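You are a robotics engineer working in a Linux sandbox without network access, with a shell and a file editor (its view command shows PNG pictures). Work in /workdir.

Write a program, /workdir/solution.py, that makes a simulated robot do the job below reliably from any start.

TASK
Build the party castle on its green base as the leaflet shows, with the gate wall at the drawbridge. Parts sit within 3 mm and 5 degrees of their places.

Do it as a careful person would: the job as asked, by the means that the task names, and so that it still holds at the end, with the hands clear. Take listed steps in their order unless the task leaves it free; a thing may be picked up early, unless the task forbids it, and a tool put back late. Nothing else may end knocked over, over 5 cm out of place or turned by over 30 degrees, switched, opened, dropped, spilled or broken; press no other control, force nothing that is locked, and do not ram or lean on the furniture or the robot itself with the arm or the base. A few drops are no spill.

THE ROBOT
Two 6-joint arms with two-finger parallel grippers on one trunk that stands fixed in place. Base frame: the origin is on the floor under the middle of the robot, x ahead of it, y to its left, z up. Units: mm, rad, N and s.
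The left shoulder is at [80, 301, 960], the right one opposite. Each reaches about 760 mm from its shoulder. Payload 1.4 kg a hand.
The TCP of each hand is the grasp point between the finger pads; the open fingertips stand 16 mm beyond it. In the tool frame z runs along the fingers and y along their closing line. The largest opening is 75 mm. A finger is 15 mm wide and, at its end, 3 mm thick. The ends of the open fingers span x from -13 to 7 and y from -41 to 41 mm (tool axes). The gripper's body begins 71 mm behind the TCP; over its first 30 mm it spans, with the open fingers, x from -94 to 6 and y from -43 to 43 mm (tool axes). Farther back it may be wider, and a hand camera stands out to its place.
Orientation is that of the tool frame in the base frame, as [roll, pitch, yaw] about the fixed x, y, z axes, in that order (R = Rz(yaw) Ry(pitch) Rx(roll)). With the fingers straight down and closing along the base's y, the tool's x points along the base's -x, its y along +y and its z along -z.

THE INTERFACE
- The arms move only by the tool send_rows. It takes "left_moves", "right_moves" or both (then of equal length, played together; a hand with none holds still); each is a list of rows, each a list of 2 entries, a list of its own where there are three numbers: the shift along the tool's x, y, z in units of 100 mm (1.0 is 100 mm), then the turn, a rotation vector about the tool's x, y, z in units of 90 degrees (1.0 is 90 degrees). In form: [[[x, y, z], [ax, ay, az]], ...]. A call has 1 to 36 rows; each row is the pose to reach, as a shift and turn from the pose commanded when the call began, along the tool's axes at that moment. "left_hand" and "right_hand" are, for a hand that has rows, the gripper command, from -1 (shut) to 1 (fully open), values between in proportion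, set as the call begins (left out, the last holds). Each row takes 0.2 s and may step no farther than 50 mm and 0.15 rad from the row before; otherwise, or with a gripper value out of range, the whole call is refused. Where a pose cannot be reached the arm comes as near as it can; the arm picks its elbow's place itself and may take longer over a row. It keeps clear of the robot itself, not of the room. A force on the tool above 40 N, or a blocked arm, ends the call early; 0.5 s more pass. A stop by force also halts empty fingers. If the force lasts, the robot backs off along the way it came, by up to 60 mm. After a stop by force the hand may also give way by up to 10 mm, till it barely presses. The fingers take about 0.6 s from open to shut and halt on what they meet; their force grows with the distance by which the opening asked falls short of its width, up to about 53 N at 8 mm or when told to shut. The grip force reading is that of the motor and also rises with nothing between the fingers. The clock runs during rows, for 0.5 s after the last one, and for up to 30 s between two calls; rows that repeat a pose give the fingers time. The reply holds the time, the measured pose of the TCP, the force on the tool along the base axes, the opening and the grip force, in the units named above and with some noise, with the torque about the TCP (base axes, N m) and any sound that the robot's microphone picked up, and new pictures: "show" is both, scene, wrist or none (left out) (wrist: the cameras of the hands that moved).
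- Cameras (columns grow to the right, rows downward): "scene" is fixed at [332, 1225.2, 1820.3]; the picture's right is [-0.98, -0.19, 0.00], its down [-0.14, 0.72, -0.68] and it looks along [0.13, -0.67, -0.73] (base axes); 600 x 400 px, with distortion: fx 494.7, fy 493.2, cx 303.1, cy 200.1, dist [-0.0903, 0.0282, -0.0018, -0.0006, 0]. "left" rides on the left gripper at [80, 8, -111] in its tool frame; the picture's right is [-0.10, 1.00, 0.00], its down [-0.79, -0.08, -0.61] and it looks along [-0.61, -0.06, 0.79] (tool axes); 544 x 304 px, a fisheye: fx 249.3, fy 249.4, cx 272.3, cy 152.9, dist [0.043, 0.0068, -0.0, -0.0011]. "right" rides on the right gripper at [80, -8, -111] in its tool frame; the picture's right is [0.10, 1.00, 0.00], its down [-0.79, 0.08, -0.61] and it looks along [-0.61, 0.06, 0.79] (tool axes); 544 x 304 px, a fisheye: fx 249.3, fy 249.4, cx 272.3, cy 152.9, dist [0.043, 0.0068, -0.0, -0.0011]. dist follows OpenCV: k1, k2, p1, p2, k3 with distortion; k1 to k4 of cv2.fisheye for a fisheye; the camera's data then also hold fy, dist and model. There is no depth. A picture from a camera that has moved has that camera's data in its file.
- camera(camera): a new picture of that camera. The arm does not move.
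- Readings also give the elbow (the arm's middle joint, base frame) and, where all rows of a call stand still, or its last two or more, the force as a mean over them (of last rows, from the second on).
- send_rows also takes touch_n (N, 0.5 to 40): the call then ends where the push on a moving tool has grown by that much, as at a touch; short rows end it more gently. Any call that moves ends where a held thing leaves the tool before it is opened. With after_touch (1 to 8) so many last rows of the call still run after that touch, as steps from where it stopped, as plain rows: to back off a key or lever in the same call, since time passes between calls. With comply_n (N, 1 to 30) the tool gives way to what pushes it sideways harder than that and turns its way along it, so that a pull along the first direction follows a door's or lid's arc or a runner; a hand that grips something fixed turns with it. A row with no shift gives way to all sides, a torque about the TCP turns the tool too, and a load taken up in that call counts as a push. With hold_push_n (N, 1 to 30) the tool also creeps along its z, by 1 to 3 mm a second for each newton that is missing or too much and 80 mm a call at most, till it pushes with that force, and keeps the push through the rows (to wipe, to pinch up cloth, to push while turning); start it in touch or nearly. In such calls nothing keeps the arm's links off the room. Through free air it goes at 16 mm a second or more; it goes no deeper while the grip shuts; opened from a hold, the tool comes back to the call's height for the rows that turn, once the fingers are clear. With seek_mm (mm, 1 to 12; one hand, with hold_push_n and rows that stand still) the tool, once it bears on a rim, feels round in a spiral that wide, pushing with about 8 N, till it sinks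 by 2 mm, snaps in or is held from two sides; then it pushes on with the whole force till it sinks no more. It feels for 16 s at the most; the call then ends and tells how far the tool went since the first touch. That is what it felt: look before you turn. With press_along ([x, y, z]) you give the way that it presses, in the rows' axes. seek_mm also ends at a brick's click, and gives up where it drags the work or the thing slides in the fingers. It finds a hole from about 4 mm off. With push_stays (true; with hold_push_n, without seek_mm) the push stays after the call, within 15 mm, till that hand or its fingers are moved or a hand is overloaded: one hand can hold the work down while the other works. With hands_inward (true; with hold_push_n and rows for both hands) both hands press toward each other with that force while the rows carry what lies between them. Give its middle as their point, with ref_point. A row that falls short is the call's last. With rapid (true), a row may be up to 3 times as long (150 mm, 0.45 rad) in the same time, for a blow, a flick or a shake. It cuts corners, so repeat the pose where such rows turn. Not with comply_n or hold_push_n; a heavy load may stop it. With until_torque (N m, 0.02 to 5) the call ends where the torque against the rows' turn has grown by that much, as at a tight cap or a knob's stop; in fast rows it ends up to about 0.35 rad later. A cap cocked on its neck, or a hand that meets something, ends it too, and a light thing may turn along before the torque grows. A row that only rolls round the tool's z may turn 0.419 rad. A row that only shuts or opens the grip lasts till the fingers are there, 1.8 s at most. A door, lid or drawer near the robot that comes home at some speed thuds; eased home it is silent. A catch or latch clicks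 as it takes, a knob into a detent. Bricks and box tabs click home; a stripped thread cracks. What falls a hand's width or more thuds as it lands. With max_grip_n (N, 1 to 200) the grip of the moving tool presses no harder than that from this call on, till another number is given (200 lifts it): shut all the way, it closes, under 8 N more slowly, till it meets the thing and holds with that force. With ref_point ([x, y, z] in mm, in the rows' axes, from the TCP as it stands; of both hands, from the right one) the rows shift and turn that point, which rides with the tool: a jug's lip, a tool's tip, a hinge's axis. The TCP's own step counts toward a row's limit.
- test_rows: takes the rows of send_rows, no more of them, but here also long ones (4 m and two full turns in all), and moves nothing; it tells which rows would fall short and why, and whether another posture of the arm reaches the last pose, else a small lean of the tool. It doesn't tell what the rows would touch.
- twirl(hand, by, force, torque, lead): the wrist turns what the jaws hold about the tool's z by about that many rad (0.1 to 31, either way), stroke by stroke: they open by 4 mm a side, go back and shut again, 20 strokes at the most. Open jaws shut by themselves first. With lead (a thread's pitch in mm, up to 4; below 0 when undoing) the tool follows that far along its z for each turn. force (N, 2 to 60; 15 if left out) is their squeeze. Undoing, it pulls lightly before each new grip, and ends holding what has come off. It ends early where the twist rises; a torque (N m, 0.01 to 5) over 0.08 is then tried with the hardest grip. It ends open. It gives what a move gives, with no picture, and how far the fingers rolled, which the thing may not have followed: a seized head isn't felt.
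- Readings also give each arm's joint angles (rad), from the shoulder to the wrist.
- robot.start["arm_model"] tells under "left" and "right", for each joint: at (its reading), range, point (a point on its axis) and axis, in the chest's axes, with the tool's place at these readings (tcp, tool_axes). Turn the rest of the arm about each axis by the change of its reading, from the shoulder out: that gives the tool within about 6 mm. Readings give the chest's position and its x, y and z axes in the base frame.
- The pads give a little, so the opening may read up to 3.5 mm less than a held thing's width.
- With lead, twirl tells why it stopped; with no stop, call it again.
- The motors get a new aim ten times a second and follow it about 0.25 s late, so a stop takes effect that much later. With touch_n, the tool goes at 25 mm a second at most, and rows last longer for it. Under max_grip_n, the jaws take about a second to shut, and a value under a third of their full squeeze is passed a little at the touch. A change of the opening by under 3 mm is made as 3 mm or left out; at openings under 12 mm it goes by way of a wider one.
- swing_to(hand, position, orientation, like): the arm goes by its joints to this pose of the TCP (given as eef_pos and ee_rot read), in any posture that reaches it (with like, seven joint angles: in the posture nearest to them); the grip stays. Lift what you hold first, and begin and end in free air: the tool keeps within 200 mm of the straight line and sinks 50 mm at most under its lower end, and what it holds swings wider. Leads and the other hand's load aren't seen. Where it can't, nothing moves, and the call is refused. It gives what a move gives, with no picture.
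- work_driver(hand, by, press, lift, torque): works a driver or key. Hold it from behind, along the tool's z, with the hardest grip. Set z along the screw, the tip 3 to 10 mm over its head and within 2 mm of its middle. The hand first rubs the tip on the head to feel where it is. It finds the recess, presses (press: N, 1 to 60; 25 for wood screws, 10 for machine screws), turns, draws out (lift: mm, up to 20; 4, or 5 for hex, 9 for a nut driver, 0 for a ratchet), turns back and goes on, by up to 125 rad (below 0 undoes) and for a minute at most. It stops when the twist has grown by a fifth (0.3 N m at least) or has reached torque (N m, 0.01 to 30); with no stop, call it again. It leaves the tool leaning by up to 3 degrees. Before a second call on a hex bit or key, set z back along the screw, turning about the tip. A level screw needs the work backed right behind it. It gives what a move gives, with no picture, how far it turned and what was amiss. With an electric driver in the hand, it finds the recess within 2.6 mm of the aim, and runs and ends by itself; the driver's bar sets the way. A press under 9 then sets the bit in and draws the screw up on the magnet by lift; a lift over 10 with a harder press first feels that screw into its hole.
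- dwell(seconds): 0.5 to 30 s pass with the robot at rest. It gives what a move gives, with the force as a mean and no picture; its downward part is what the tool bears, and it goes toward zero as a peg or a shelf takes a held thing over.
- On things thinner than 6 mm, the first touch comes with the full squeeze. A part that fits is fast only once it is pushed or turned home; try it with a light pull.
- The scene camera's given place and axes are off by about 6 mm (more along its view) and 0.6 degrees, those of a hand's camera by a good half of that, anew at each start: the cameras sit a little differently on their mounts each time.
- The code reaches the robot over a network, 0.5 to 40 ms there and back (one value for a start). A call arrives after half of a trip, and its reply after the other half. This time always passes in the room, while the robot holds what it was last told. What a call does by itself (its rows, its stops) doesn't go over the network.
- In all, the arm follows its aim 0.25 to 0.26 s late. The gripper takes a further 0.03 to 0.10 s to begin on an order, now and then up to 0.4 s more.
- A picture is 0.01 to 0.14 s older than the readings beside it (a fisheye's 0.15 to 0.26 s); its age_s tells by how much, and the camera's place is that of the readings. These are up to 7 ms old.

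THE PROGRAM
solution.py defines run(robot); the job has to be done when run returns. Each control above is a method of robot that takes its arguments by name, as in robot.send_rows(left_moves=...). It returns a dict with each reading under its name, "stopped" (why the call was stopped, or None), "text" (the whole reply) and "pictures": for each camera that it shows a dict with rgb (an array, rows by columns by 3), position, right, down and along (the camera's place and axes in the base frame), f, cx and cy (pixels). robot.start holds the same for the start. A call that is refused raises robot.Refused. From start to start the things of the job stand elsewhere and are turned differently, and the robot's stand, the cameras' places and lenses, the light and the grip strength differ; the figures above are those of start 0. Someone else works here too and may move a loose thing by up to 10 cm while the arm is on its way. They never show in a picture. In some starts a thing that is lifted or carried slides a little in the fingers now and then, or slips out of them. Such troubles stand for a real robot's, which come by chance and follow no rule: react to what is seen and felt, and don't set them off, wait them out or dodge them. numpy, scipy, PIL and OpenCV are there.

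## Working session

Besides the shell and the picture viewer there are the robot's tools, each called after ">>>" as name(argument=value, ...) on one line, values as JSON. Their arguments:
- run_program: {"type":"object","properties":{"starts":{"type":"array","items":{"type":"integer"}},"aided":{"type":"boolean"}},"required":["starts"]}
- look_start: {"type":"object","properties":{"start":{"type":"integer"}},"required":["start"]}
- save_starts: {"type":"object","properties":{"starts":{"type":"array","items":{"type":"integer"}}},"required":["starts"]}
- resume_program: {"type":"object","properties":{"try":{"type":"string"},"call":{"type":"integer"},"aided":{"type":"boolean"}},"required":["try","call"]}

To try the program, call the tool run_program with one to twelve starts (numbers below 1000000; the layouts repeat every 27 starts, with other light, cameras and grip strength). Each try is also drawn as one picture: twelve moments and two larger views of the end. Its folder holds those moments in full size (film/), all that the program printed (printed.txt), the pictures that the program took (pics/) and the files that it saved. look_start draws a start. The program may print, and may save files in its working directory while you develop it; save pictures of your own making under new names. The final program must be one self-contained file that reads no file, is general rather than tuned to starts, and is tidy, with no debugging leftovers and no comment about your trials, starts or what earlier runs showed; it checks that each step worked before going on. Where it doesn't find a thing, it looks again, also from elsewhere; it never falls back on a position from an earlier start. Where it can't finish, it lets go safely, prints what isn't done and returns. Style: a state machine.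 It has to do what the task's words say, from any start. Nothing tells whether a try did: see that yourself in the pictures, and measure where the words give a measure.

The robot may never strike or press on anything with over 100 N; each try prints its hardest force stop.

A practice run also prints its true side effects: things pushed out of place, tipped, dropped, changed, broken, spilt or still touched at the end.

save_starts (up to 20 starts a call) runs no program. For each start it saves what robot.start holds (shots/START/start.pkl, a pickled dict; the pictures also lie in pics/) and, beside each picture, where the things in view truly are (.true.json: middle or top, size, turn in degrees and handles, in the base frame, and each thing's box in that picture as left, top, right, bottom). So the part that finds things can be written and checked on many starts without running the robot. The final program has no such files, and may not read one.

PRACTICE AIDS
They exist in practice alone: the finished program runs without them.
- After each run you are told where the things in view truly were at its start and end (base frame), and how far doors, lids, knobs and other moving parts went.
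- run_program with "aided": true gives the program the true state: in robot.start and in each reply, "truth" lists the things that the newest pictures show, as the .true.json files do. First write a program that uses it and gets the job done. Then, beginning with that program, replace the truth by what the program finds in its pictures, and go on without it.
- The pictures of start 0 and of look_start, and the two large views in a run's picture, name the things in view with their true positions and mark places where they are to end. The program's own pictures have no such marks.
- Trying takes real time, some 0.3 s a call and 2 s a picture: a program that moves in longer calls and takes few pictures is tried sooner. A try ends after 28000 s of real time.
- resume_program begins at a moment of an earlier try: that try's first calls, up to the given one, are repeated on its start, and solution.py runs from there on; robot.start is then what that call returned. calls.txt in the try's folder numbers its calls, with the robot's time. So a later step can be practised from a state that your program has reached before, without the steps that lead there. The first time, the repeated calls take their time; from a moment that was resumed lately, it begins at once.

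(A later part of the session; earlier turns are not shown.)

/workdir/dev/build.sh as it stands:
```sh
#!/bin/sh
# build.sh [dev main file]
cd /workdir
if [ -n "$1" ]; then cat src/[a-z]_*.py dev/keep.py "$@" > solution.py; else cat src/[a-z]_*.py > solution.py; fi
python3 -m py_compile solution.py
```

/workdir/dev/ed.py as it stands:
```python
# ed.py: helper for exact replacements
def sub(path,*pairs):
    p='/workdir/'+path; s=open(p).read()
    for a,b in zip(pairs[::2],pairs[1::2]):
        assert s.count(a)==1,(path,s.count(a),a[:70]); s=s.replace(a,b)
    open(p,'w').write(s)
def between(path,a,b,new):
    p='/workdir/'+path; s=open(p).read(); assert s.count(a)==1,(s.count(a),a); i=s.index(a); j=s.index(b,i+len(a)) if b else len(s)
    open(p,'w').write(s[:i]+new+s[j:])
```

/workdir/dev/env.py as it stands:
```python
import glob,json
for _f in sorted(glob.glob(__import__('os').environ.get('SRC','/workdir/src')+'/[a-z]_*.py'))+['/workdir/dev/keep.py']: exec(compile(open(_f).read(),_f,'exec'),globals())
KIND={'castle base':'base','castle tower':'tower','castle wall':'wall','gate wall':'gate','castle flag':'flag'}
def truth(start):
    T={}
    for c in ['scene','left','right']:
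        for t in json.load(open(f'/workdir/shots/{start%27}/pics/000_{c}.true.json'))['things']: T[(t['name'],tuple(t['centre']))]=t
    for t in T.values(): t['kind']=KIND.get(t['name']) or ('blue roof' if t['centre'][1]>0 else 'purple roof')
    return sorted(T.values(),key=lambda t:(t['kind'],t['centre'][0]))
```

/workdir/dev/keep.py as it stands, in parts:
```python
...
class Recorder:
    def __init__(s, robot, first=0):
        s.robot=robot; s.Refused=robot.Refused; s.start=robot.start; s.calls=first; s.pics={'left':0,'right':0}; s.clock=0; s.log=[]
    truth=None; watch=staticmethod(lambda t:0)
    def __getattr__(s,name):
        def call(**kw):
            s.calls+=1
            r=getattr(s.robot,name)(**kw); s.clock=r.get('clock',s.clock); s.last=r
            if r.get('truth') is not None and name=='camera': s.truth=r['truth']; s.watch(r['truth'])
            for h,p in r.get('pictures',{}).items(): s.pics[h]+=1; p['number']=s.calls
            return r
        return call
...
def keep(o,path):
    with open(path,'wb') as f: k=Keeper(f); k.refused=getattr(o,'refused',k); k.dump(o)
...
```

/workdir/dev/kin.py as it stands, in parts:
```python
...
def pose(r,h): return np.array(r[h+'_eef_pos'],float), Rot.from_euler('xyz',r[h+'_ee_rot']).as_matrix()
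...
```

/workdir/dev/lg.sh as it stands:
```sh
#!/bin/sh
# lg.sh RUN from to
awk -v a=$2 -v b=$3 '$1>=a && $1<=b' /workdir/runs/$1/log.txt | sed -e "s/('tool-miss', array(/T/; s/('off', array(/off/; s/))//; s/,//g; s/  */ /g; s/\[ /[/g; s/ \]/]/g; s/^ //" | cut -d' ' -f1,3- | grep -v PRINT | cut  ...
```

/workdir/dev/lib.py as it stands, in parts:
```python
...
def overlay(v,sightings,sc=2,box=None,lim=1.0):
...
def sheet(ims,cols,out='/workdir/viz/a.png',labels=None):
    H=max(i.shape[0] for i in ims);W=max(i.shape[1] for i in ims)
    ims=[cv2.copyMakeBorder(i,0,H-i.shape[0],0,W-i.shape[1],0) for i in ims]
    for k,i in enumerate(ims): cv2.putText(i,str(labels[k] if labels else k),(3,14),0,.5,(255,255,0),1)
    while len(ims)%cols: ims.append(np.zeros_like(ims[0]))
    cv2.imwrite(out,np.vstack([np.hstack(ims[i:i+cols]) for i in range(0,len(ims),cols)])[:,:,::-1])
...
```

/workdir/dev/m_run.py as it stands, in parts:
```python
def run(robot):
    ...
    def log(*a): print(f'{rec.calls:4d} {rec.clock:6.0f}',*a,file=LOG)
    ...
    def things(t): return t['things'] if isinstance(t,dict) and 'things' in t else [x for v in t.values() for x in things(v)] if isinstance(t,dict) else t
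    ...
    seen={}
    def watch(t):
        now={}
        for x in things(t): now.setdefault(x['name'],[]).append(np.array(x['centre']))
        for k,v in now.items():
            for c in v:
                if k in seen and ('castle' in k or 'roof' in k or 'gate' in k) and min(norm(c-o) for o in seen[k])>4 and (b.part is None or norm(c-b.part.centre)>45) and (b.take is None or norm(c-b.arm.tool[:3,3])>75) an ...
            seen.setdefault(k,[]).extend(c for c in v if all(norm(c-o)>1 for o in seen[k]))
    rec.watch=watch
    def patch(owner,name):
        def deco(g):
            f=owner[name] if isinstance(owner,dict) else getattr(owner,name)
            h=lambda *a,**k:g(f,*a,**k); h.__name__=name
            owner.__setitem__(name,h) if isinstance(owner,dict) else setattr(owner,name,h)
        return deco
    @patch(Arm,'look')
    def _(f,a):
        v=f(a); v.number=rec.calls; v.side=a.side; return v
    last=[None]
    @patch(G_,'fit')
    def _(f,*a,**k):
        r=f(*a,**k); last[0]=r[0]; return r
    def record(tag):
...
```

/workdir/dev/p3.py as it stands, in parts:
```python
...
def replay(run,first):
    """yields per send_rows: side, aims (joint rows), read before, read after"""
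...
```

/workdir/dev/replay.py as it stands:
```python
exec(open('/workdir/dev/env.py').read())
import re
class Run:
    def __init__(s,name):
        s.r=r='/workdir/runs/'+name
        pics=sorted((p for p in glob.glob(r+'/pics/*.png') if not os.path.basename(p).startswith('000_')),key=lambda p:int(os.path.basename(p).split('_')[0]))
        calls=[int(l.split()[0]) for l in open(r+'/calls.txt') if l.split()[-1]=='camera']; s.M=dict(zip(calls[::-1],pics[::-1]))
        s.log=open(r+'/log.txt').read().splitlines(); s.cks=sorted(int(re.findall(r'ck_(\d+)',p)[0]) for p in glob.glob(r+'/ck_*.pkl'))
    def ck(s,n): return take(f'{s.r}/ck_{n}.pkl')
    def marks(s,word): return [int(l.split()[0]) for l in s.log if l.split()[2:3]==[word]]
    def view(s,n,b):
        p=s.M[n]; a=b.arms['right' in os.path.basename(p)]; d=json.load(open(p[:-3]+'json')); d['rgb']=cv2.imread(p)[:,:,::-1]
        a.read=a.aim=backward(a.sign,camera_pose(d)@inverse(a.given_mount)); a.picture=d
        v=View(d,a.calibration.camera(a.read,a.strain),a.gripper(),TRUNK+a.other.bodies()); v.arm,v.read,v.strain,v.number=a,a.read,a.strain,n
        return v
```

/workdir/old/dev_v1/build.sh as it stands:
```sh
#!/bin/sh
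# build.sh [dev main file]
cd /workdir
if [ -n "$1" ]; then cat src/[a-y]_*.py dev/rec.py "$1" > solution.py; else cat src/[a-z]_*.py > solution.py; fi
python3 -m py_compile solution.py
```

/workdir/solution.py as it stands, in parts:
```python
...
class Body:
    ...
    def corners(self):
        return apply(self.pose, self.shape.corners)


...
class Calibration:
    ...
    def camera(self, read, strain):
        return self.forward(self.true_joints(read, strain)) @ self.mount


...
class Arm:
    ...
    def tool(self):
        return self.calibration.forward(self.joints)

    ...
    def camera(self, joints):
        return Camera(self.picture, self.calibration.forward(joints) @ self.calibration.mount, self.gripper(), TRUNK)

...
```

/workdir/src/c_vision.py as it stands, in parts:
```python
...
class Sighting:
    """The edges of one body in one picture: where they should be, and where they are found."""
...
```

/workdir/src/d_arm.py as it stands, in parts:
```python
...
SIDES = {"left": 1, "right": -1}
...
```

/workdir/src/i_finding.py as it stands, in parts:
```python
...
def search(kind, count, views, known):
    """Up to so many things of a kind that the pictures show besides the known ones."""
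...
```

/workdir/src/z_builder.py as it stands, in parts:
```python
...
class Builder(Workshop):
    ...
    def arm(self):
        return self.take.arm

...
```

```bash
cd /workdir && cat dev/ov.py | head -30; ls runs/039_start156/film | head -30; grep -E "^ *(38[2-9]|39[0-9]) " runs/039_start156/calls.txt | tr '\n' ';'; echo; grep -E "^ *(37[0-9]|38[0-9]|39[0-4]) " runs/039_start196/calls.txt | tr '\n' ';'
```

```text
# ov.py RUN call [call...] [-c crop] : overlays of the fits made on the pictures of these calls
import sys,pickle,glob,cv2,numpy as np
a=sys.argv[1:]; crop=0; cols=2; sc=1.5
for k in('-c','-n','-s'):
    if k in a:
        i=a.index(k); v=float(a[i+1]); del a[i:i+2]
        if k=='-c': crop=int(v)
        elif k=='-n': cols=int(v)
        else: sc=v
r=glob.glob('/workdir/runs/'+a[0])[0]; F=pickle.load(open(r+'/fits.pkl','rb')); ims=[]
import os
pics=sorted((p for p in glob.glob(r+'/pics/*.png') if not os.path.basename(p).startswith('000_')),key=lambda p:int(os.path.basename(p).split('_')[0]))
calls=[int(l.split()[0]) for l in open(r+'/calls.txt') if l.split()[-1]=='camera']; M=dict(zip(calls[::-1],pics[::-1]))
for n in map(int,a[1:]):
    p=[M[n]] if n in M else []
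    if not p: print('no picture',n); continue
    im=cv2.resize(cv2.imread(p[0]),None,fx=sc,fy=sc,interpolation=cv2.INTER_CUBIC); f=[x for x in F if x[1]==n]; c=np.array(im.shape[1::-1])/2
    if f:
        P=f[-1][3]; c=(np.median(P[:,:2],0)+.5)*sc
        for u,v,e in P:
            x,y=int(round((u+.5)*sc-.5)),int(round((v+.5)*sc-.5)); im[max(y,0):max(y+1+(sc>2),0),max(x,0):max(x+1+(sc>2),0)]=(0,0,255) if np.isnan(e) else (0,255,255) if abs(e)>1 else (255,255,0)
    if crop: im=cv2.getRectSubPix(im,(crop,crop),(int(c[0]),int(c[1])))
    im=im[::-1,::-1].copy(); cv2.putText(im,f'{n} {f[-1][0] if f else ""}',(3,14),0,.5,(0,255,255),1); ims.append(im)
while len(ims)%cols: ims.append(0*ims[0])
cv2.imwrite('/workdir/viz/a.png',np.vstack([np.hstack(ims[i:i+cols]) for i in range(0,len(ims),cols)]))
00_0s.png
01_58s.png
02_110s.png
03_208s.png
04_298s.png
05_469s.png
06_646s.png
07_944s.png
08_1103s.png
09_1364s.png
10_1596s.png
11_1933s.png
382 602.4 s camera;383 609.8 s send_rows;384 610.5 s swing_to;385 613.3 s send_rows;386 613.4 s camera;387 614.8 s send_rows;388 616.7 s send_rows;389 616.7 s camera;390 618.5 s send_rows;391 618.5 s camera;392 620.4 s send_rows;393 620.4 s camera;394 621.5 s send_rows;395 622.7 s send_rows;396 623.8 s send_rows;397 627.7 s send_rows;398 629.7 s send_rows;399 630.8 s send_rows;
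370 599.9 s camera;371 606.4 s send_rows;372 607.1 s swing_to;373 610.7 s send_rows;374 610.7 s camera;375 612.3 s send_rows;376 614.3 s send_rows;377 614.3 s camera;378 616.1 s send_rows;379 616.2 s camera;380 618.0 s send_rows;381 618.0 s camera;382 619.2 s send_rows;383 620.3 s send_rows;384 621.5 s send_rows;385 622.6 s send_rows;386 623.8 s send_rows;387 625.0 s send_rows;388 628.9 s send_rows;389 630.7 s send_rows;390 631.8 s send_rows;391 635.5 s send_rows;392 637.3 s send_rows;393 641.6 s send_rows;394 641.6 s camera;
```

```bash
cd /workdir && python3 dev/ov.py 039_start156 382 386 389 403 -s 1.1 && cp viz/a.png viz/b.png && python3 dev/ov.py 039_start196 370 374 381 394 -s 1.1
```

```text
(no output)
```

View /workdir/viz/b.png

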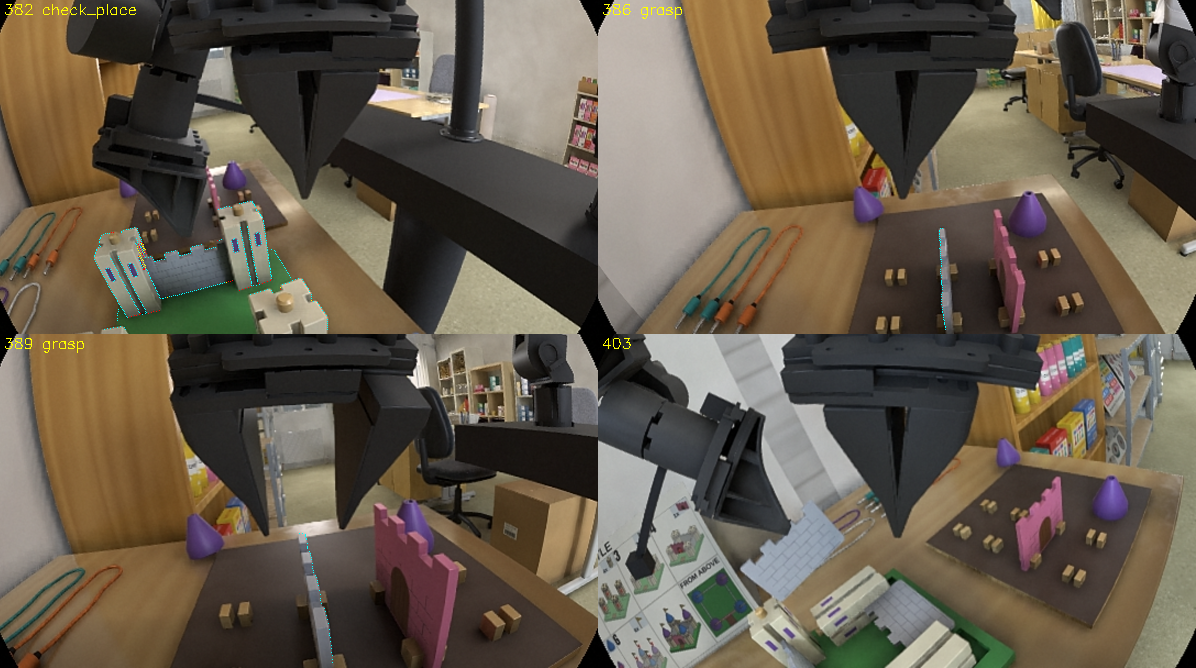

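View /workdir/viz/a.png

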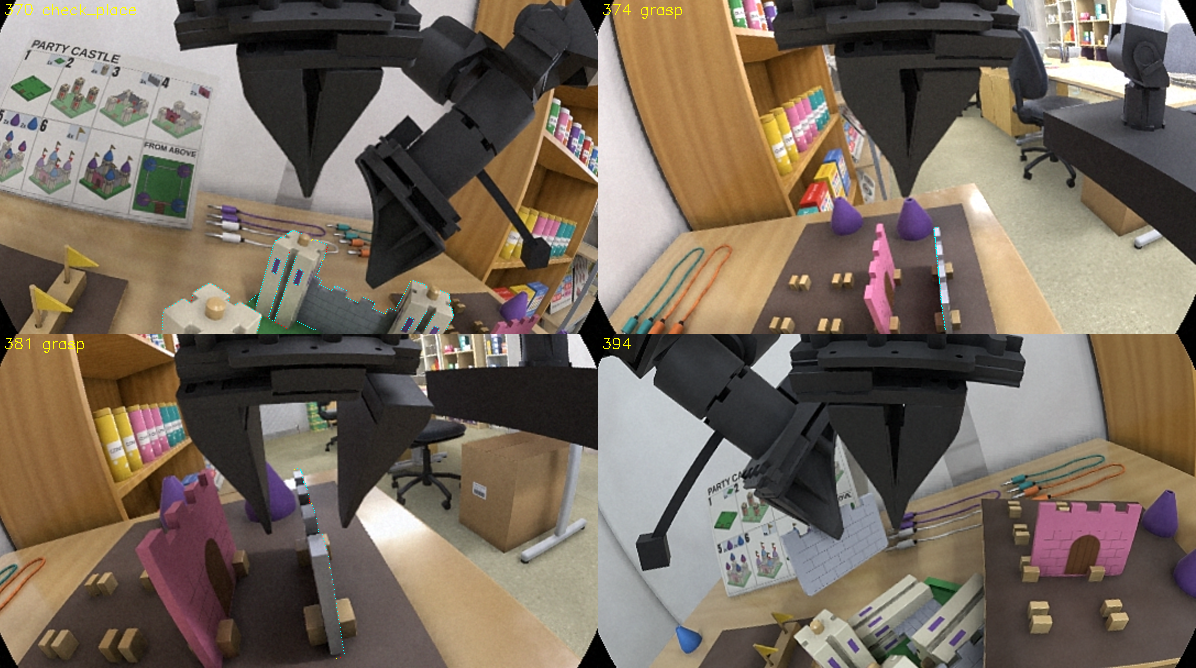

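```bash
cd /workdir && python3 - <<'E'
exec(open('dev/ed.py').read())
sub('dev/keep.py','''            r=getattr(s.robot,name)(**kw); s.clock''','''            if s.scene and name=='send_rows': kw['show']='scene'
            r=getattr(s.robot,name)(**kw)
            if s.scene and name=='send_rows': s.scene(r,kw); r['pictures']={}
            s.clock''','    truth=None;','    truth=scene=None;')
sub('dev/m_run.py','''    rec.watch=watch
''','''    rec.watch=watch
    if 'scene' in opt:
        def scene(r,kw):
            cv2.imwrite(f'sc_{rec.calls}.png',r['pictures']['scene']['rgb'][:,:,::-1]); log('   scene',[(k[0],len(v)) for k,v in kw.items() if k.endswith('moves')],*[np.int32(r[h+'_eef_pos']) for h in SIDES],*[np.round(r[h+'_joint angles'],2) for h in SIDES],*[np.int32(t['centre']) for t in things(r['truth']) if t['name'] in('castle tower','gate wall')])
            if rec.calls>=int(opt['scene']): raise Stop
        rec.scene=scene
''')
E
echo "parts=99 troubles=8 views=1 resume=/workdir/runs/039_start156/ck_382.pkl scene=403" > dev/options.txt; dev/build.sh dev/m_run.py
```

```text
(no output)
```

>>> resume_program(try="039_start156", call=382, aided=true)

```text
start 156: the program ran to its end; ended at 637 s after 21 calls; force stops 0; side effects: castle wall0 is still touched; picture: runs/040_start156/film.png
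truly, at the start (base frame, mm): castle base middle [450.0, 100.0, 739.0], turned -90.0 degrees; castle tower middle [404.0, 633.0, 752.0], turned 0.0 degrees; castle wall middle [461.0, -155.0, 770.0], turned -90.0 degrees; tower roof middle [297.0, 604.0, 757.0], turned -94.0 degrees; castle flag middle [337.0, 313.0, 769.0], turned -90.0 degrees; castle tower middle [353.0, 443.0, 794.0], turned 10.0 degrees; castle wall middle [337.0, -155.0, 770.0], turned -90.0 degrees; tower roof middle [342.0, -266.0, 766.0], turned 118.0 degrees; castle flag middle [399.0, 313.0, 769.0], turned -90.0 degrees; castle tower middle [565.0, 451.0, 794.0], turned 64.0 degrees; castle wall middle [523.0, -155.0, 770.0], turned -90.0 degrees; tower roof middle [595.0, -356.0, 761.0], turned 0.0 degrees; castle flag middle [461.0, 313.0, 769.0], turned -90.0 degrees; castle tower middle [592.0, 609.0, 785.0], turned -57.0 degrees; gate wall middle [399.0, -155.0, 778.0], turned -90.0 degrees; tower roof middle [289.0, 218.0, 757.0], turned 106.0 degrees
truly, at the end (base frame, mm): castle base middle [450.0, 100.0, 739.0], turned -90.0 degrees; castle tower middle [385.0, 30.0, 795.0], turned -89.0 degrees; castle wall middle [526.0, 101.0, 886.0], turned -89.0 degrees; tower roof middle [297.0, 604.0, 757.0], turned -94.0 degrees; castle flag middle [337.0, 313.0, 769.0], turned -90.0 degrees; castle tower middle [385.0, 170.0, 795.0], turned -90.0 degrees; castle wall middle [454.0, 170.0, 779.0], turned 0.0 degrees; tower roof middle [342.0, -266.0, 766.0], turned 118.0 degrees; castle flag middle [399.0, 313.0, 769.0], turned -90.0 degrees; castle tower middle [525.0, 30.0, 795.0], turned 0.0 degrees; castle wall middle [455.0, 31.0, 779.0], turned -180.0 degrees; tower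 roof middle [595.0, -356.0, 761.0], turned 0.0 degrees; castle flag middle [461.0, 313.0, 769.0], turned -90.0 degrees; castle tower middle [525.0, 170.0, 795.0], turned 180.0 degrees; gate wall middle [399.0, -155.0, 778.0], turned -90.0 degrees; tower roof middle [289.0, 218.0, 757.0], turned 106.0 degrees
6 placed
```

```bash
cd /workdir && grep -E "scene|->|grip|confirm" runs/040_start156/log.txt | sed 's/  */ /g' | cut -c1-200; cat runs/040_start156/calls.txt | tail -22 | tr '\n' ';'
```

```text
 382 0 -> back wall [ 466 -156 770] left pinch [14. 0. 49.] tilt 38 in part 38 skew 4 open 38.0 rest None cpu 3
 383 0 scene [('r', 17)] [369 177 941] [ 238 -383 1024] [ 0.24 0.26 0. 1.68 1.25 1.05 -1.69] [-0.44 -0.16 0. 1.78 1.45 1.56 -0.03] [385 30 795] [385 170 795] [525 30 795] [525 170 795] [ 399 -155 778]
 385 610 scene [('l', 11)] [470 -86 938] [ 238 -383 1024] [ 0.75 0.89 0. 0.76 0.97 1.39 -0.62] [-0.44 -0.16 0. 1.78 1.45 1.56 -0.02] [385 30 795] [385 170 795] [525 30 795] [525 170 795] [ 399 -155 77
 387 613 scene [('l', 3)] [470 -86 938] [ 238 -383 1024] [ 0.74 0.89 0. 0.76 0.97 1.39 -0.62] [-0.44 -0.16 0. 1.78 1.45 1.56 -0.02] [385 30 795] [385 170 795] [525 30 795] [525 170 795] [ 399 -155 778
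 387 614 confirm wall True [-0.7 2.4 -0.4 -0. 0.1 0. ] 64:64 ('tool-miss', array([ 9.2, 78.8, 142.5, 8.3, -3.6, 11.5])) true [-5 -1 0] L0 Y0
 388 614 scene [('l', 7)] [ 457 -147 850] [ 238 -383 1024] [ 0.78 1.05 0. 0.83 0.7 1.18 -0.7 ] [-0.44 -0.16 0. 1.78 1.45 1.56 -0.02] [385 30 795] [385 170 795] [525 30 795] [525 170 795] [ 399 -155 77
 389 616 confirm wall True [-0.3 -0.6 -0.8 0.1 0.2 -0.1] 64:64/53:53 ('tool-miss', array([-1.8, 20.1, 54.7, 0.1, -0.3, 0.3])) true [-5 -1 1] L0 Y0
 390 616 scene [('l', 6)] [ 457 -162 819] [ 238 -383 1024] [ 0.8 1.14 0. 0.79 0.64 1.18 -0.69] [-0.44 -0.16 0. 1.78 1.45 1.56 -0.02] [385 170 795] [525 30 795] [525 170 795] [ 399 -155 778]
 391 618 confirm wall True [-0.7 -0.2 0.4 0.1 -0.1 -0. ] 64:64/53:53/45:47 ('tool-miss', array([-1.8, 5.7, 22.2, -0.3, -0.1, -0.3])) true [-4 0 1] L0 Y0
 392 618 scene [('l', 6)] [ 459 -170 802] [ 238 -383 1024] [ 0.81 1.2 0. 0.75 0.62 1.19 -0.68] [-0.44 -0.16 0. 1.78 1.45 1.56 -0.02] [385 170 795] [525 30 795] [525 170 795] [ 399 -155 778]
 393 620 confirm wall True [ 0.5 0.8 0. 0.2 -0. 0.1] 64:64/53:53/45:47/34:35 ('tool-miss', array([ 0.2, -1.9, 4.9, -0.5, -0.3, -0.2])) true [-5 -1 1] L0 Y0
 394 620 scene [('l', 3)] [ 458 -169 798] [ 238 -383 1024] [ 0.81 1.2 0. 0.76 0.61 1.19 -0.68] [-0.44 -0.16 0. 1.78 1.45 1.56 -0.02] [385 170 795] [525 30 795] [525 170 795] [ 399 -155 778]
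 395 621 scene [('l', 3)] [ 461 -168 800] [ 238 -383 1024] [ 0.8 1.21 0. 0.74 0.63 1.19 -0.68] [-0.44 -0.16 0. 1.78 1.45 1.56 -0.02] [385 170 795] [525 30 795] [525 170 795] [ 399 -155 778]
 396 622 scene [('l', 3)] [ 459 -166 797] [ 238 -383 1024] [ 0.8 1.21 0. 0.75 0.63 1.19 -0.68] [-0.44 -0.16 0. 1.78 1.45 1.56 -0.02] [385 170 795] [525 30 795] [525 170 795] [ 399 -155 778]
 397 623 scene [('l', 3)] [ 459 -166 796] [ 238 -383 1024] [ 0.8 1.21 0. 0.75 0.63 1.19 -0.68] [-0.44 -0.16 0. 1.78 1.45 1.56 -0.02] [385 170 795] [525 30 795] [525 170 795] [ 399 -155 778]
 398 624 scene [('l', 3)] [ 457 -164 790] [ 238 -383 1024] [ 0.8 1.21 0. 0.77 0.62 1.19 -0.68] [-0.44 -0.16 0. 1.78 1.45 1.56 -0.02] [385 170 795] [525 30 795] [525 170 795] [ 399 -155 778]
 399 625 scene [('l', 3)] [ 460 -167 796] [ 238 -383 1024] [ 0.8 1.21 0. 0.75 0.62 1.19 -0.68] [-0.44 -0.16 0. 1.78 1.45 1.56 -0.02] [385 170 795] [525 30 795] [525 170 795] [ 399 -155 778]
 400 626 scene [('l', 7)] [ 459 -167 796] [ 238 -383 1024] [ 0.8 1.21 0. 0.75 0.62 1.18 -0.67] [-0.44 -0.16 0. 1.78 1.45 1.56 -0.02] [385 170 795] [525 30 795] [525 170 795] [ 399 -155 778]
 400 630 grip 0 -> 6.5 F [-7.6 6.5 1.3]
 401 630 scene [('l', 6)] [ 459 -167 830] [ 238 -383 1024] [ 0.8 1.18 0. 0.67 0.73 1.18 -0.67] [-0.44 -0.16 0. 1.78 1.45 1.56 -0.02] [385 170 795] [525 30 795] [525 170 795] [ 399 -155 778]
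 402 632 scene [('l', 3)] [ 459 -167 830] [ 238 -383 1024] [ 0.8 1.18 0. 0.67 0.73 1.18 -0.67] [-0.44 -0.16 0. 1.78 1.45 1.56 -0.02] [385 170 795] [525 30 795] [525 170 795] [ 399 -155 778]
 402 633 grip 0 -> 5.5 F [-2.9 2.5 -2.5]
 403 633 scene [('l', 15)] [526 93 922] [ 238 -383 1024] [ 0.3 0.84 0. 0.9 1.18 0.97 -1.2 ] [-0.44 -0.16 0. 1.78 1.45 1.56 -0.02] [385 170 795] [525 30 795] [525 170 795] [ 399 -155 778]
382 602.4 s camera;383 609.1 s send_rows;384 609.8 s swing_to;385 612.6 s send_rows;386 612.6 s camera;387 614.0 s send_rows;388 616.0 s send_rows;389 616.0 s camera;390 617.8 s send_rows;391 617.8 s camera;392 619.6 s send_rows;393 619.6 s camera;394 620.8 s send_rows;395 621.9 s send_rows;396 623.0 s send_rows;397 624.2 s send_rows;398 625.3 s send_rows;399 626.5 s send_rows;400 630.2 s send_rows;401 631.9 s send_rows;402 633.1 s send_rows;403 636.8 s send_rows;
```

```bash
cd /workdir && cat > dev/peek.py <<'E'
import numpy as np, cv2
def run(robot):
    r=robot.camera(camera='scene'); cv2.imwrite('peek.png',r['pictures']['scene']['rgb'][:,:,::-1])
    print(*[np.int32(r[h+'_eef_pos']) for h in('left','right')],*[np.round(r[h+'_joint angles'],2) for h in('left','right')])
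E
cp dev/peek.py solution.py
```

```text
(no output)
```

>>> resume_program(try="039_start156", call=400)

```text
start 156: the program crashed; ended at 634 s after 1 calls; force stops 0; side effects: castle wall0 is still touched; picture: runs/041_start156/film.png
truly, at the start (base frame, mm): castle base middle [450.0, 100.0, 739.0], turned -90.0 degrees; castle tower middle [404.0, 633.0, 752.0], turned 0.0 degrees; castle wall middle [461.0, -155.0, 770.0], turned -90.0 degrees; tower roof middle [297.0, 604.0, 757.0], turned -94.0 degrees; castle flag middle [337.0, 313.0, 769.0], turned -90.0 degrees; castle tower middle [353.0, 443.0, 794.0], turned 10.0 degrees; castle wall middle [337.0, -155.0, 770.0], turned -90.0 degrees; tower roof middle [342.0, -266.0, 766.0], turned 118.0 degrees; castle flag middle [399.0, 313.0, 769.0], turned -90.0 degrees; castle tower middle [565.0, 451.0, 794.0], turned 64.0 degrees; castle wall middle [523.0, -155.0, 770.0], turned -90.0 degrees; tower roof middle [595.0, -356.0, 761.0], turned 0.0 degrees; castle flag middle [461.0, 313.0, 769.0], turned -90.0 degrees; castle tower middle [592.0, 609.0, 785.0], turned -57.0 degrees; gate wall middle [399.0, -155.0, 778.0], turned -90.0 degrees; tower roof middle [289.0, 218.0, 757.0], turned 106.0 degrees
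truly, at the end (base frame, mm): castle base middle [450.0, 100.0, 739.0], turned -90.0 degrees; castle tower middle [385.0, 30.0, 795.0], turned -89.0 degrees; castle wall middle [526.0, 104.0, 898.0], turned -90.0 degrees; tower roof middle [297.0, 604.0, 757.0], turned -94.0 degrees; castle flag middle [337.0, 313.0, 769.0], turned -90.0 degrees; castle tower middle [385.0, 170.0, 795.0], turned -90.0 degrees; castle wall middle [454.0, 170.0, 779.0], turned 0.0 degrees; tower roof middle [342.0, -266.0, 766.0], turned 118.0 degrees; castle flag middle [399.0, 313.0, 769.0], turned -90.0 degrees; castle tower middle [525.0, 30.0, 795.0], turned 0.0 degrees; castle wall middle [455.0, 31.0, 779.0], turned -180.0 degrees; tower roof middle [595.0, -356.0, 761.0], turned 0.0 degrees; castle flag middle [461.0, 313.0, 769.0], turned -90.0 degrees; castle tower middle [525.0, 170.0, 795.0], turned 180.0 degrees; gate wall middle [399.0, -155.0, 778.0], turned -90.0 degrees; tower roof middle [289.0, 218.0, 757.0], turned 106.0 degrees
Traceback (most recent call last):
  File "solution.py", line 4, in run
    print(*[np.int32(r[h+'_eef_pos']) for h in('left','right')],*[np.round(r[h+'_joint angles'],2) for h in('left','right')])
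                     ~^^^^^^^^^^^^^^
KeyError: 'left_eef_pos'
```

```bash
cd /workdir && sed -i 's/r=robot.camera(camera=.scene.); /r=robot.camera(camera="scene"); S=robot.start; /; s/r\[h+/S[h+/g' dev/peek.py && cat > dev/t76.py <<'E'
exec(open('/workdir/dev/replay.py').read())
R=Run('039_start156'); b=R.ck(399); a=b.arms[1]; q0=a.joints; print('aim',a.aim,'read',a.read,'adrift',a.adrift)
v=R.view(403,b); print(a.joints,np.int32(a.tool[:3,3]),np.int32(v.pose[:3,3]))
b=R.ck(405); print(b.arms[1].aim,b.arms[1].read,b.arms[1].adrift)
print([np.int32(f.corners.min(0)).tolist() for f in b.fences])
E
python3 dev/t76.py; ls runs/039_start156/ | head -50 | tr '\n' ' '; cp dev/peek.py solution.py
```

```text
aim [-0.44 -0.16  1.79  1.45  1.56 -0.02] read [-0.44 -0.16  1.79  1.45  1.57 -0.02] adrift False
[0.87 0.37 1.57 0.82 1.93 1.61] [360  38 951] [ 254   86 1017]
[0.87 0.38 1.55 0.86 1.95 1.64] [0.87 0.36 1.58 0.86 1.94 1.63] False
[[604, -1714, 631], [-533, 690, 600]]
calls.txt ck_1012.pkl ck_1014.pkl ck_1087.pkl ck_1089.pkl ck_1096.pkl ck_1109.pkl ck_113.pkl ck_1180.pkl ck_1185.pkl ck_1187.pkl ck_1193.pkl ck_1206.pkl ck_1222.pkl ck_141.pkl ck_159.pkl ck_195.pkl ck_216.pkl ck_241.pkl ck_261.pkl ck_287.pkl ck_307.pkl ck_329.pkl ck_348.pkl ck_382.pkl ck_399.pkl ck_405.pkl ck_407.pkl ck_419.pkl ck_424.pkl ck_534.pkl ck_553.pkl ck_559.pkl ck_578.pkl ck_652.pkl ck_655.pkl ck_668.pkl ck_741.pkl ck_743.pkl ck_816.pkl ck_824.pkl ck_920.pkl ck_939.pkl ck_98.pkl end.pkl film film.png fits.pkl log.txt pics 
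```

>>> resume_program(try="039_start156", call=402)

```text
start 156: the program ran to its end; ended at 641 s after 1 calls; force stops 0; side effects: castle wall0 is still touched; picture: runs/042_start156/film.png
truly, at the start (base frame, mm): castle base middle [450.0, 100.0, 739.0], turned -90.0 degrees; castle tower middle [404.0, 633.0, 752.0], turned 0.0 degrees; castle wall middle [461.0, -155.0, 770.0], turned -90.0 degrees; tower roof middle [297.0, 604.0, 757.0], turned -94.0 degrees; castle flag middle [337.0, 313.0, 769.0], turned -90.0 degrees; castle tower middle [353.0, 443.0, 794.0], turned 10.0 degrees; castle wall middle [337.0, -155.0, 770.0], turned -90.0 degrees; tower roof middle [342.0, -266.0, 766.0], turned 118.0 degrees; castle flag middle [399.0, 313.0, 769.0], turned -90.0 degrees; castle tower middle [565.0, 451.0, 794.0], turned 64.0 degrees; castle wall middle [523.0, -155.0, 770.0], turned -90.0 degrees; tower roof middle [595.0, -356.0, 761.0], turned 0.0 degrees; castle flag middle [461.0, 313.0, 769.0], turned -90.0 degrees; castle tower middle [592.0, 609.0, 785.0], turned -57.0 degrees; gate wall middle [399.0, -155.0, 778.0], turned -90.0 degrees; tower roof middle [289.0, 218.0, 757.0], turned 106.0 degrees
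truly, at the end (base frame, mm): castle base middle [450.0, 100.0, 739.0], turned -90.0 degrees; castle tower middle [385.0, 30.0, 795.0], turned -89.0 degrees; castle wall middle [526.0, 104.0, 898.0], turned -90.0 degrees; tower roof middle [297.0, 604.0, 757.0], turned -94.0 degrees; castle tower middle [385.0, 170.0, 795.0], turned -90.0 degrees; castle wall middle [454.0, 170.0, 779.0], turned 0.0 degrees; tower roof middle [342.0, -266.0, 766.0], turned 118.0 degrees; castle flag middle [399.0, 313.0, 769.0], turned -90.0 degrees; castle tower middle [525.0, 30.0, 795.0], turned 0.0 degrees; castle wall middle [455.0, 31.0, 779.0], turned -180.0 degrees; tower roof middle [595.0, -356.0, 761.0], turned 0.0 degrees; castle flag middle [461.0, 313.0, 769.0], turned -90.0 degrees; castle tower middle [525.0, 170.0, 795.0], turned 180.0 degrees; gate wall middle [399.0, -155.0, 778.0], turned -90.0 degrees; tower roof middle [289.0, 218.0, 757.0], turned 106.0 degrees; castle flag middle [523.0, 313.0, 769.0], turned -90.0 degrees
[526  93 920] [362  32 944] [ 0.3   0.85  0.    0.89  1.18  0.97 -1.2 ] [0.87 0.37 0.   1.57 0.87 1.94 1.63]
```

```bash
cd /workdir && dev/lg.sh 039_start156 405 424 150 | head -20; python3 - <<'E'
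exec(open('/workdir/dev/replay.py').read())
R=Run('039_start156'); b=R.ck(405); a=b.arms[0]; w=a.load; ims=[]
for n in (404,405):
    v=R.view(n,b)
    w.pose=b.arms[0].tool@a.hold
    s=Sighting(v,w,[]); s.search(1.5); ims.append(overlay(v,[s],2))
sheet(ims,1)
E
```

```text
405 ABSENT back right tower 32:90/19:154 [-0.1 0. -0.1 -0.2 -0.6 -0.5] true [-4 55 -25] L90 Y0
405 ABSENT front right tower 19:263/22:208 [-0.1 -0.1 0. 0.2 0. 0.7] true [-7 55 -25] L90 Y-19
405 ABSENT right wall 8:77/4:32 [-0. 0.7 -0.1 -0.3 0.1 2.1] true [-5 13 -10] L90 Y-3
405 TROUBLE the castle is not as it was
405 RECOVER
407 CHOOSE
407 INSPECT
419 seen None 95:177/19:59/30:48/81:101 true [-5 1 0] L0 Y0
419 seen front left tower 32:33/82:87/255:304/93:119 [0.1 0.2 -0.1 0.2 0.1 0.1] true [-5 1 0] L0 Y-0
419 ABSENT back right tower 16:211/33:242/23:198/27:182 [-0.1 -0.2 0.2 0.1 0.2 -0.3] true [-5 55 -25] L90 Y0
419 seen back left tower 142:143/91:95/174:177/0:0 [0.5 0.1 -0. 0.2 0.5 -0.1] true [-6 1 0] L0 Y0
419 ABSENT front right tower 101:268/21:305/25:102/37:247 [0.7 -0.1 -0.1 -0.2 -1.5 0.] true [-6 53 -25] L90 Y-18
419 seen left wall 115:117/6:6/34:39/10:10 [-0.3 -0.2 0.1 0.4 -0. -0.1] true [-6 2 0] L0 Y0
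419 seen right wall 44:79/9:43/3:10/16:32 [-0.1 0.1 0.2 -0.6 0.1 0.2] true [-5 13 -10] L90 Y-1
419 CHOOSE
419 CARRY
419 SET_DOWN
422 grip 24.0 -> 24.2 F [-0.2 0.8 1.4]
424 confirm wall True [3.6 3.1 4.4 -0.2 2. -0.8] 48:49 true [2 0 -4] L0 Y1
424 CHOOSE
```

View /workdir/viz/a.png

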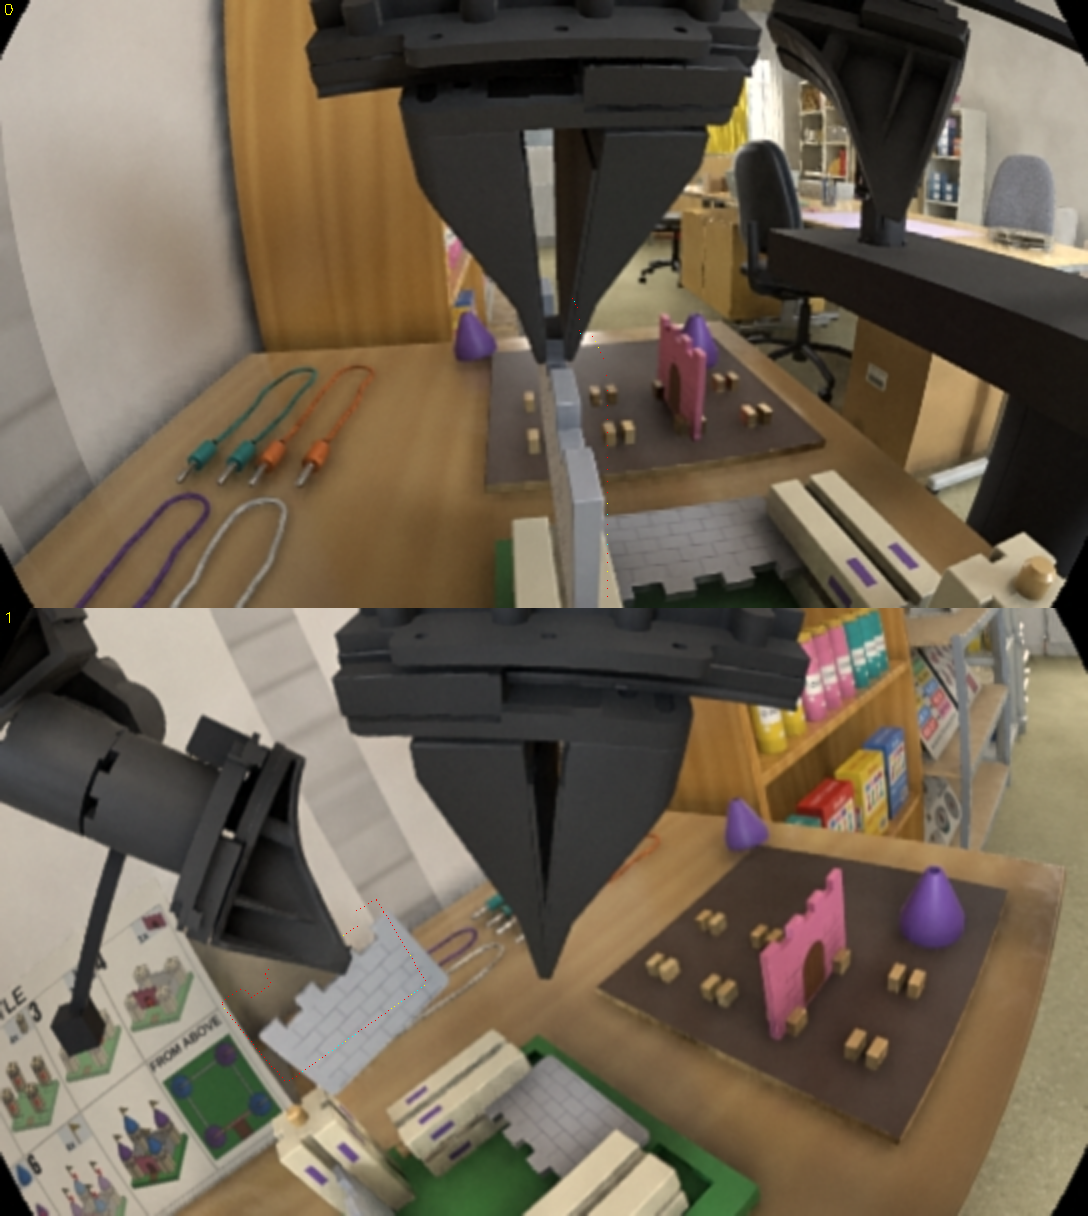

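```bash
cd /workdir && cat > dev/t77.py <<'E'
import glob,re,collections,numpy as np,sys
rows=[]
for f in sorted(glob.glob('/workdir/runs/%s_*/log.txt'%sys.argv[1])):
    L=open(f).read().splitlines()
    for i,l in enumerate(L):
        w=l.split()
        if w[2:3]==['->'] and ('wall' in l or 'gate' in l) and 'skew' in l:
            sk=int(re.search(r'skew (\d+)',l)[1]); arm=re.search(r'\] (left|right) pinch',l)[1]; tilt=int(re.search(r'tilt (\d+)',l)[1]); pinch=re.search(r'pinch \[(.*?)\]',l)[1].split()
            g=[];hold=None;mv=[];tr=''
            for m in L[i+1:]:
                if ' -> ' in m and 'pinch' in m: break
                if ' grip 0 ' in m: g.append((float(m.split()[5]),re.search(r'F \[(.*?)\]',m)[1].split()[2]))
                if 'TRULY' in m and g: mv.append(re.sub(r'\s+',' ',m.split('MOVED')[1]))
                if 'TROUBLE' in m: tr=m.split('TROUBLE')[1][:40]; break
                if ' miss ' in m and 'hold' in m: hold=np.array(re.search(r'hold \[(.*?)\]',m)[1].split(),float); break
            if g: rows.append((sk,f.split('/')[3].replace('start',''),int(w[0]),arm[0],tilt,pinch[0],pinch[2],g,hold,mv,tr))
for sk in sorted({r[0] for r in rows}):
    R=[r for r in rows if r[0]==sk]; H=np.array([norm for r in R if r[8] is not None for norm in [np.hypot(r[8][0],r[8][2])]])
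    print('skew',sk,len(R),collections.Counter(r[3] for r in R),'slide',np.round(np.percentile(H,[50,90,100]),1) if len(H) else '')
    for r in R:
        if r[8] is None or np.hypot(r[8][0],r[8][2])>8 or r[9]: print('    ',*r[1:8],r[8] if r[8] is None else r[8][[0,2,4]],len(r[9]),r[9][:1],r[10])
E
python3 dev/t77.py '03[0-9]' | cut -c1-210
```

```text
skew 0 113 Counter({'r': 82, 'l': 31}) slide [ 2.5  4.8 10.6]
     031_81 420 l 52 14. 49. [(5.3, '2.'), (5.3, '-1.9')] [ 1.1  8.5 -3.2] 0 [] 
     034_152 381 l 45 0. 36. [(5.5, '-1.2'), (5.5, '-1.6')] [-8.4 -6.4 -0.8] 0 [] 
     037_188 424 l 22 0. 52. [(5.3, '-0.1'), (5.3, '-2.5')] [-4.4 -7.8  0.1] 0 [] 
     038_173 409 r 15 0. 36. [(5.2, '0.7'), (5.2, '-2.5')] [ 0.3 -3.7 -0.2] 1 [' tower roof [ 331. -304. 764.]'] 
     038_185 363 l 30 14. 49. [(5.3, '0.2'), (5.3, '-1.2')] [9.3 2.  1. ] 0 [] 
skew 4 11 Counter({'r': 7, 'l': 4}) slide [2.2 5.4 5.9]
     039_156 382 l 38 14. 49. [(5.7, '3.1'), (5.2, '-1.7')] None 3 [' castle tower [383. 82. 770.]']  the castle is not as it was
skew 8 5 Counter({'l': 3, 'r': 2}) slide [ 7.3  9.7 10.7]
     038_187 455 r 53 14. 49. [(6.5, '0.4'), (5.4, '-1.3')] [ 6.3  8.6 -3. ] 0 [] 
     039_160 366 l 38 14. 49. [(5.9, '-0.1'), (5.4, '-2.8')] [-6.1  4.  -6.6] 3 [' castle wall [ 604. -186. 770.]'] 
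     039_196 370 l 31 0. 49. [(5.8, '0.3'), (5.5, '-5.4')] None 8 [' castle tower [414. 55. 796.]']  the castle is not as it was
skew 16 2 Counter({'r': 2}) slide [ 8.4 13.8 15.2]
     034_153 399 r 27 0. 49. [(8.4, '1.9'), (5.6, '-2.4')] [ 4.8 14.4 -0.1] 0 [] 
skew 20 2 Counter({'r': 2}) slide [25.7 25.7 25.7]
     034_152 432 r 42 14. 36. [(14.4, '0.1')] None 0 []  stopped in row 5 (right hand): the held
     039_152 429 r 42 14. 36. [(13.7, '0.1'), (6.2, '-1.')] [13.1 22.1 -0.7] 1 [' tower roof [ 406. -242. 764.]'] 
skew 24 1 Counter({'l': 1}) slide 
     034_141 416 l 38 0. 36. [(17.6, '3.3')] None 0 []  stopped in row 5 (left hand): the held 
```

```bash
cd /workdir && cat dev/t44.py; ls cks; for d in runs/03[3-9]_*; do s=${d##*start}; echo -n "$((s%27)) "; done | tr ' ' '\n' | sort -n | uniq | tr '\n' ' '
```

```text
exec(open('/workdir/dev/env.py').read())
N=int(sys.argv[2]) if len(sys.argv)>2 else 4
for s in eval(sys.argv[1]):
    b=take(f'cks/{s}.pkl'); out=[]; t=time.time()
    for a in b.arms: a.read=a.aim=a.parked.copy()
    if s==6 and b.missing(): b.parts.append(Thing('tower',standing(323,590,730,53*DEG)))
    b.fence_in(); b.unchecked=[]
    c0=cheapest; seen=[]
    for step in range(30):
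        if len(b.placed)>=N: break
        b.take=None; keep(b,''+f'/tmp/tmp{os.getpid()}.pkl'+''); last=take(''+f'/tmp/tmp{os.getpid()}.pkl'+''); r=b.choose()
        if r!=b.approach: out.append('STUCK'); keep(take(f'cks/{s}.pkl') if 0 else last,'viz/stuck.pkl'); break
        k=b.take; T=k.pose@k.tool; p=b.part; lying=lean_of(p.pose)>.5
        pk=b.ways_to_take(p); key=[q for q,v in pk.details.items() if v.grasp is k.grasp and v.arm is k.arm][0]
        tag=f"{p.kind[0].upper()}{k.arm.side[0].upper()}{pk.costs[key]:.0f}"
        if lying or b.rest is not None or k.skew: tag+=f"({'lie' if lying else ''}{np.int32(p.centre[:2])} ax{math.atan2(p.pose[1,2],p.pose[0,2])/DEG*lying:.0f} h{k.grasp.pinch[2]:.0f} t{math.acos(-T[2,2])/DEG:.0f}/{math.acos(-k.grasp.tool[2,2])/DEG:.0f} s{k.skew/DEG:.0f})"
        if b.rest is None: p.pose=b.base.pose@b.slot.pose; p.stance=b.slot.pose; b.placed[b.slot]=p
        else: p.pose=b.rest; tag+='>'
        out.append(tag)
    print(s,' '.join(o for o in out if len(o)>3),'%.0fs'%(time.time()-t),flush=True)
0.pkl
1.pkl
12.pkl
14.pkl
15.pkl
17.pkl
18.pkl
2.pkl
20.pkl
21.pkl
25.pkl
26.pkl
3.pkl
4.pkl
5.pkl
6.pkl
7.pkl
8.pkl
0 1 3 4 5 6 7 8 9 10 11 12 13 14 15 16 17 18 19 20 21 22 23 24 25 26 
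```

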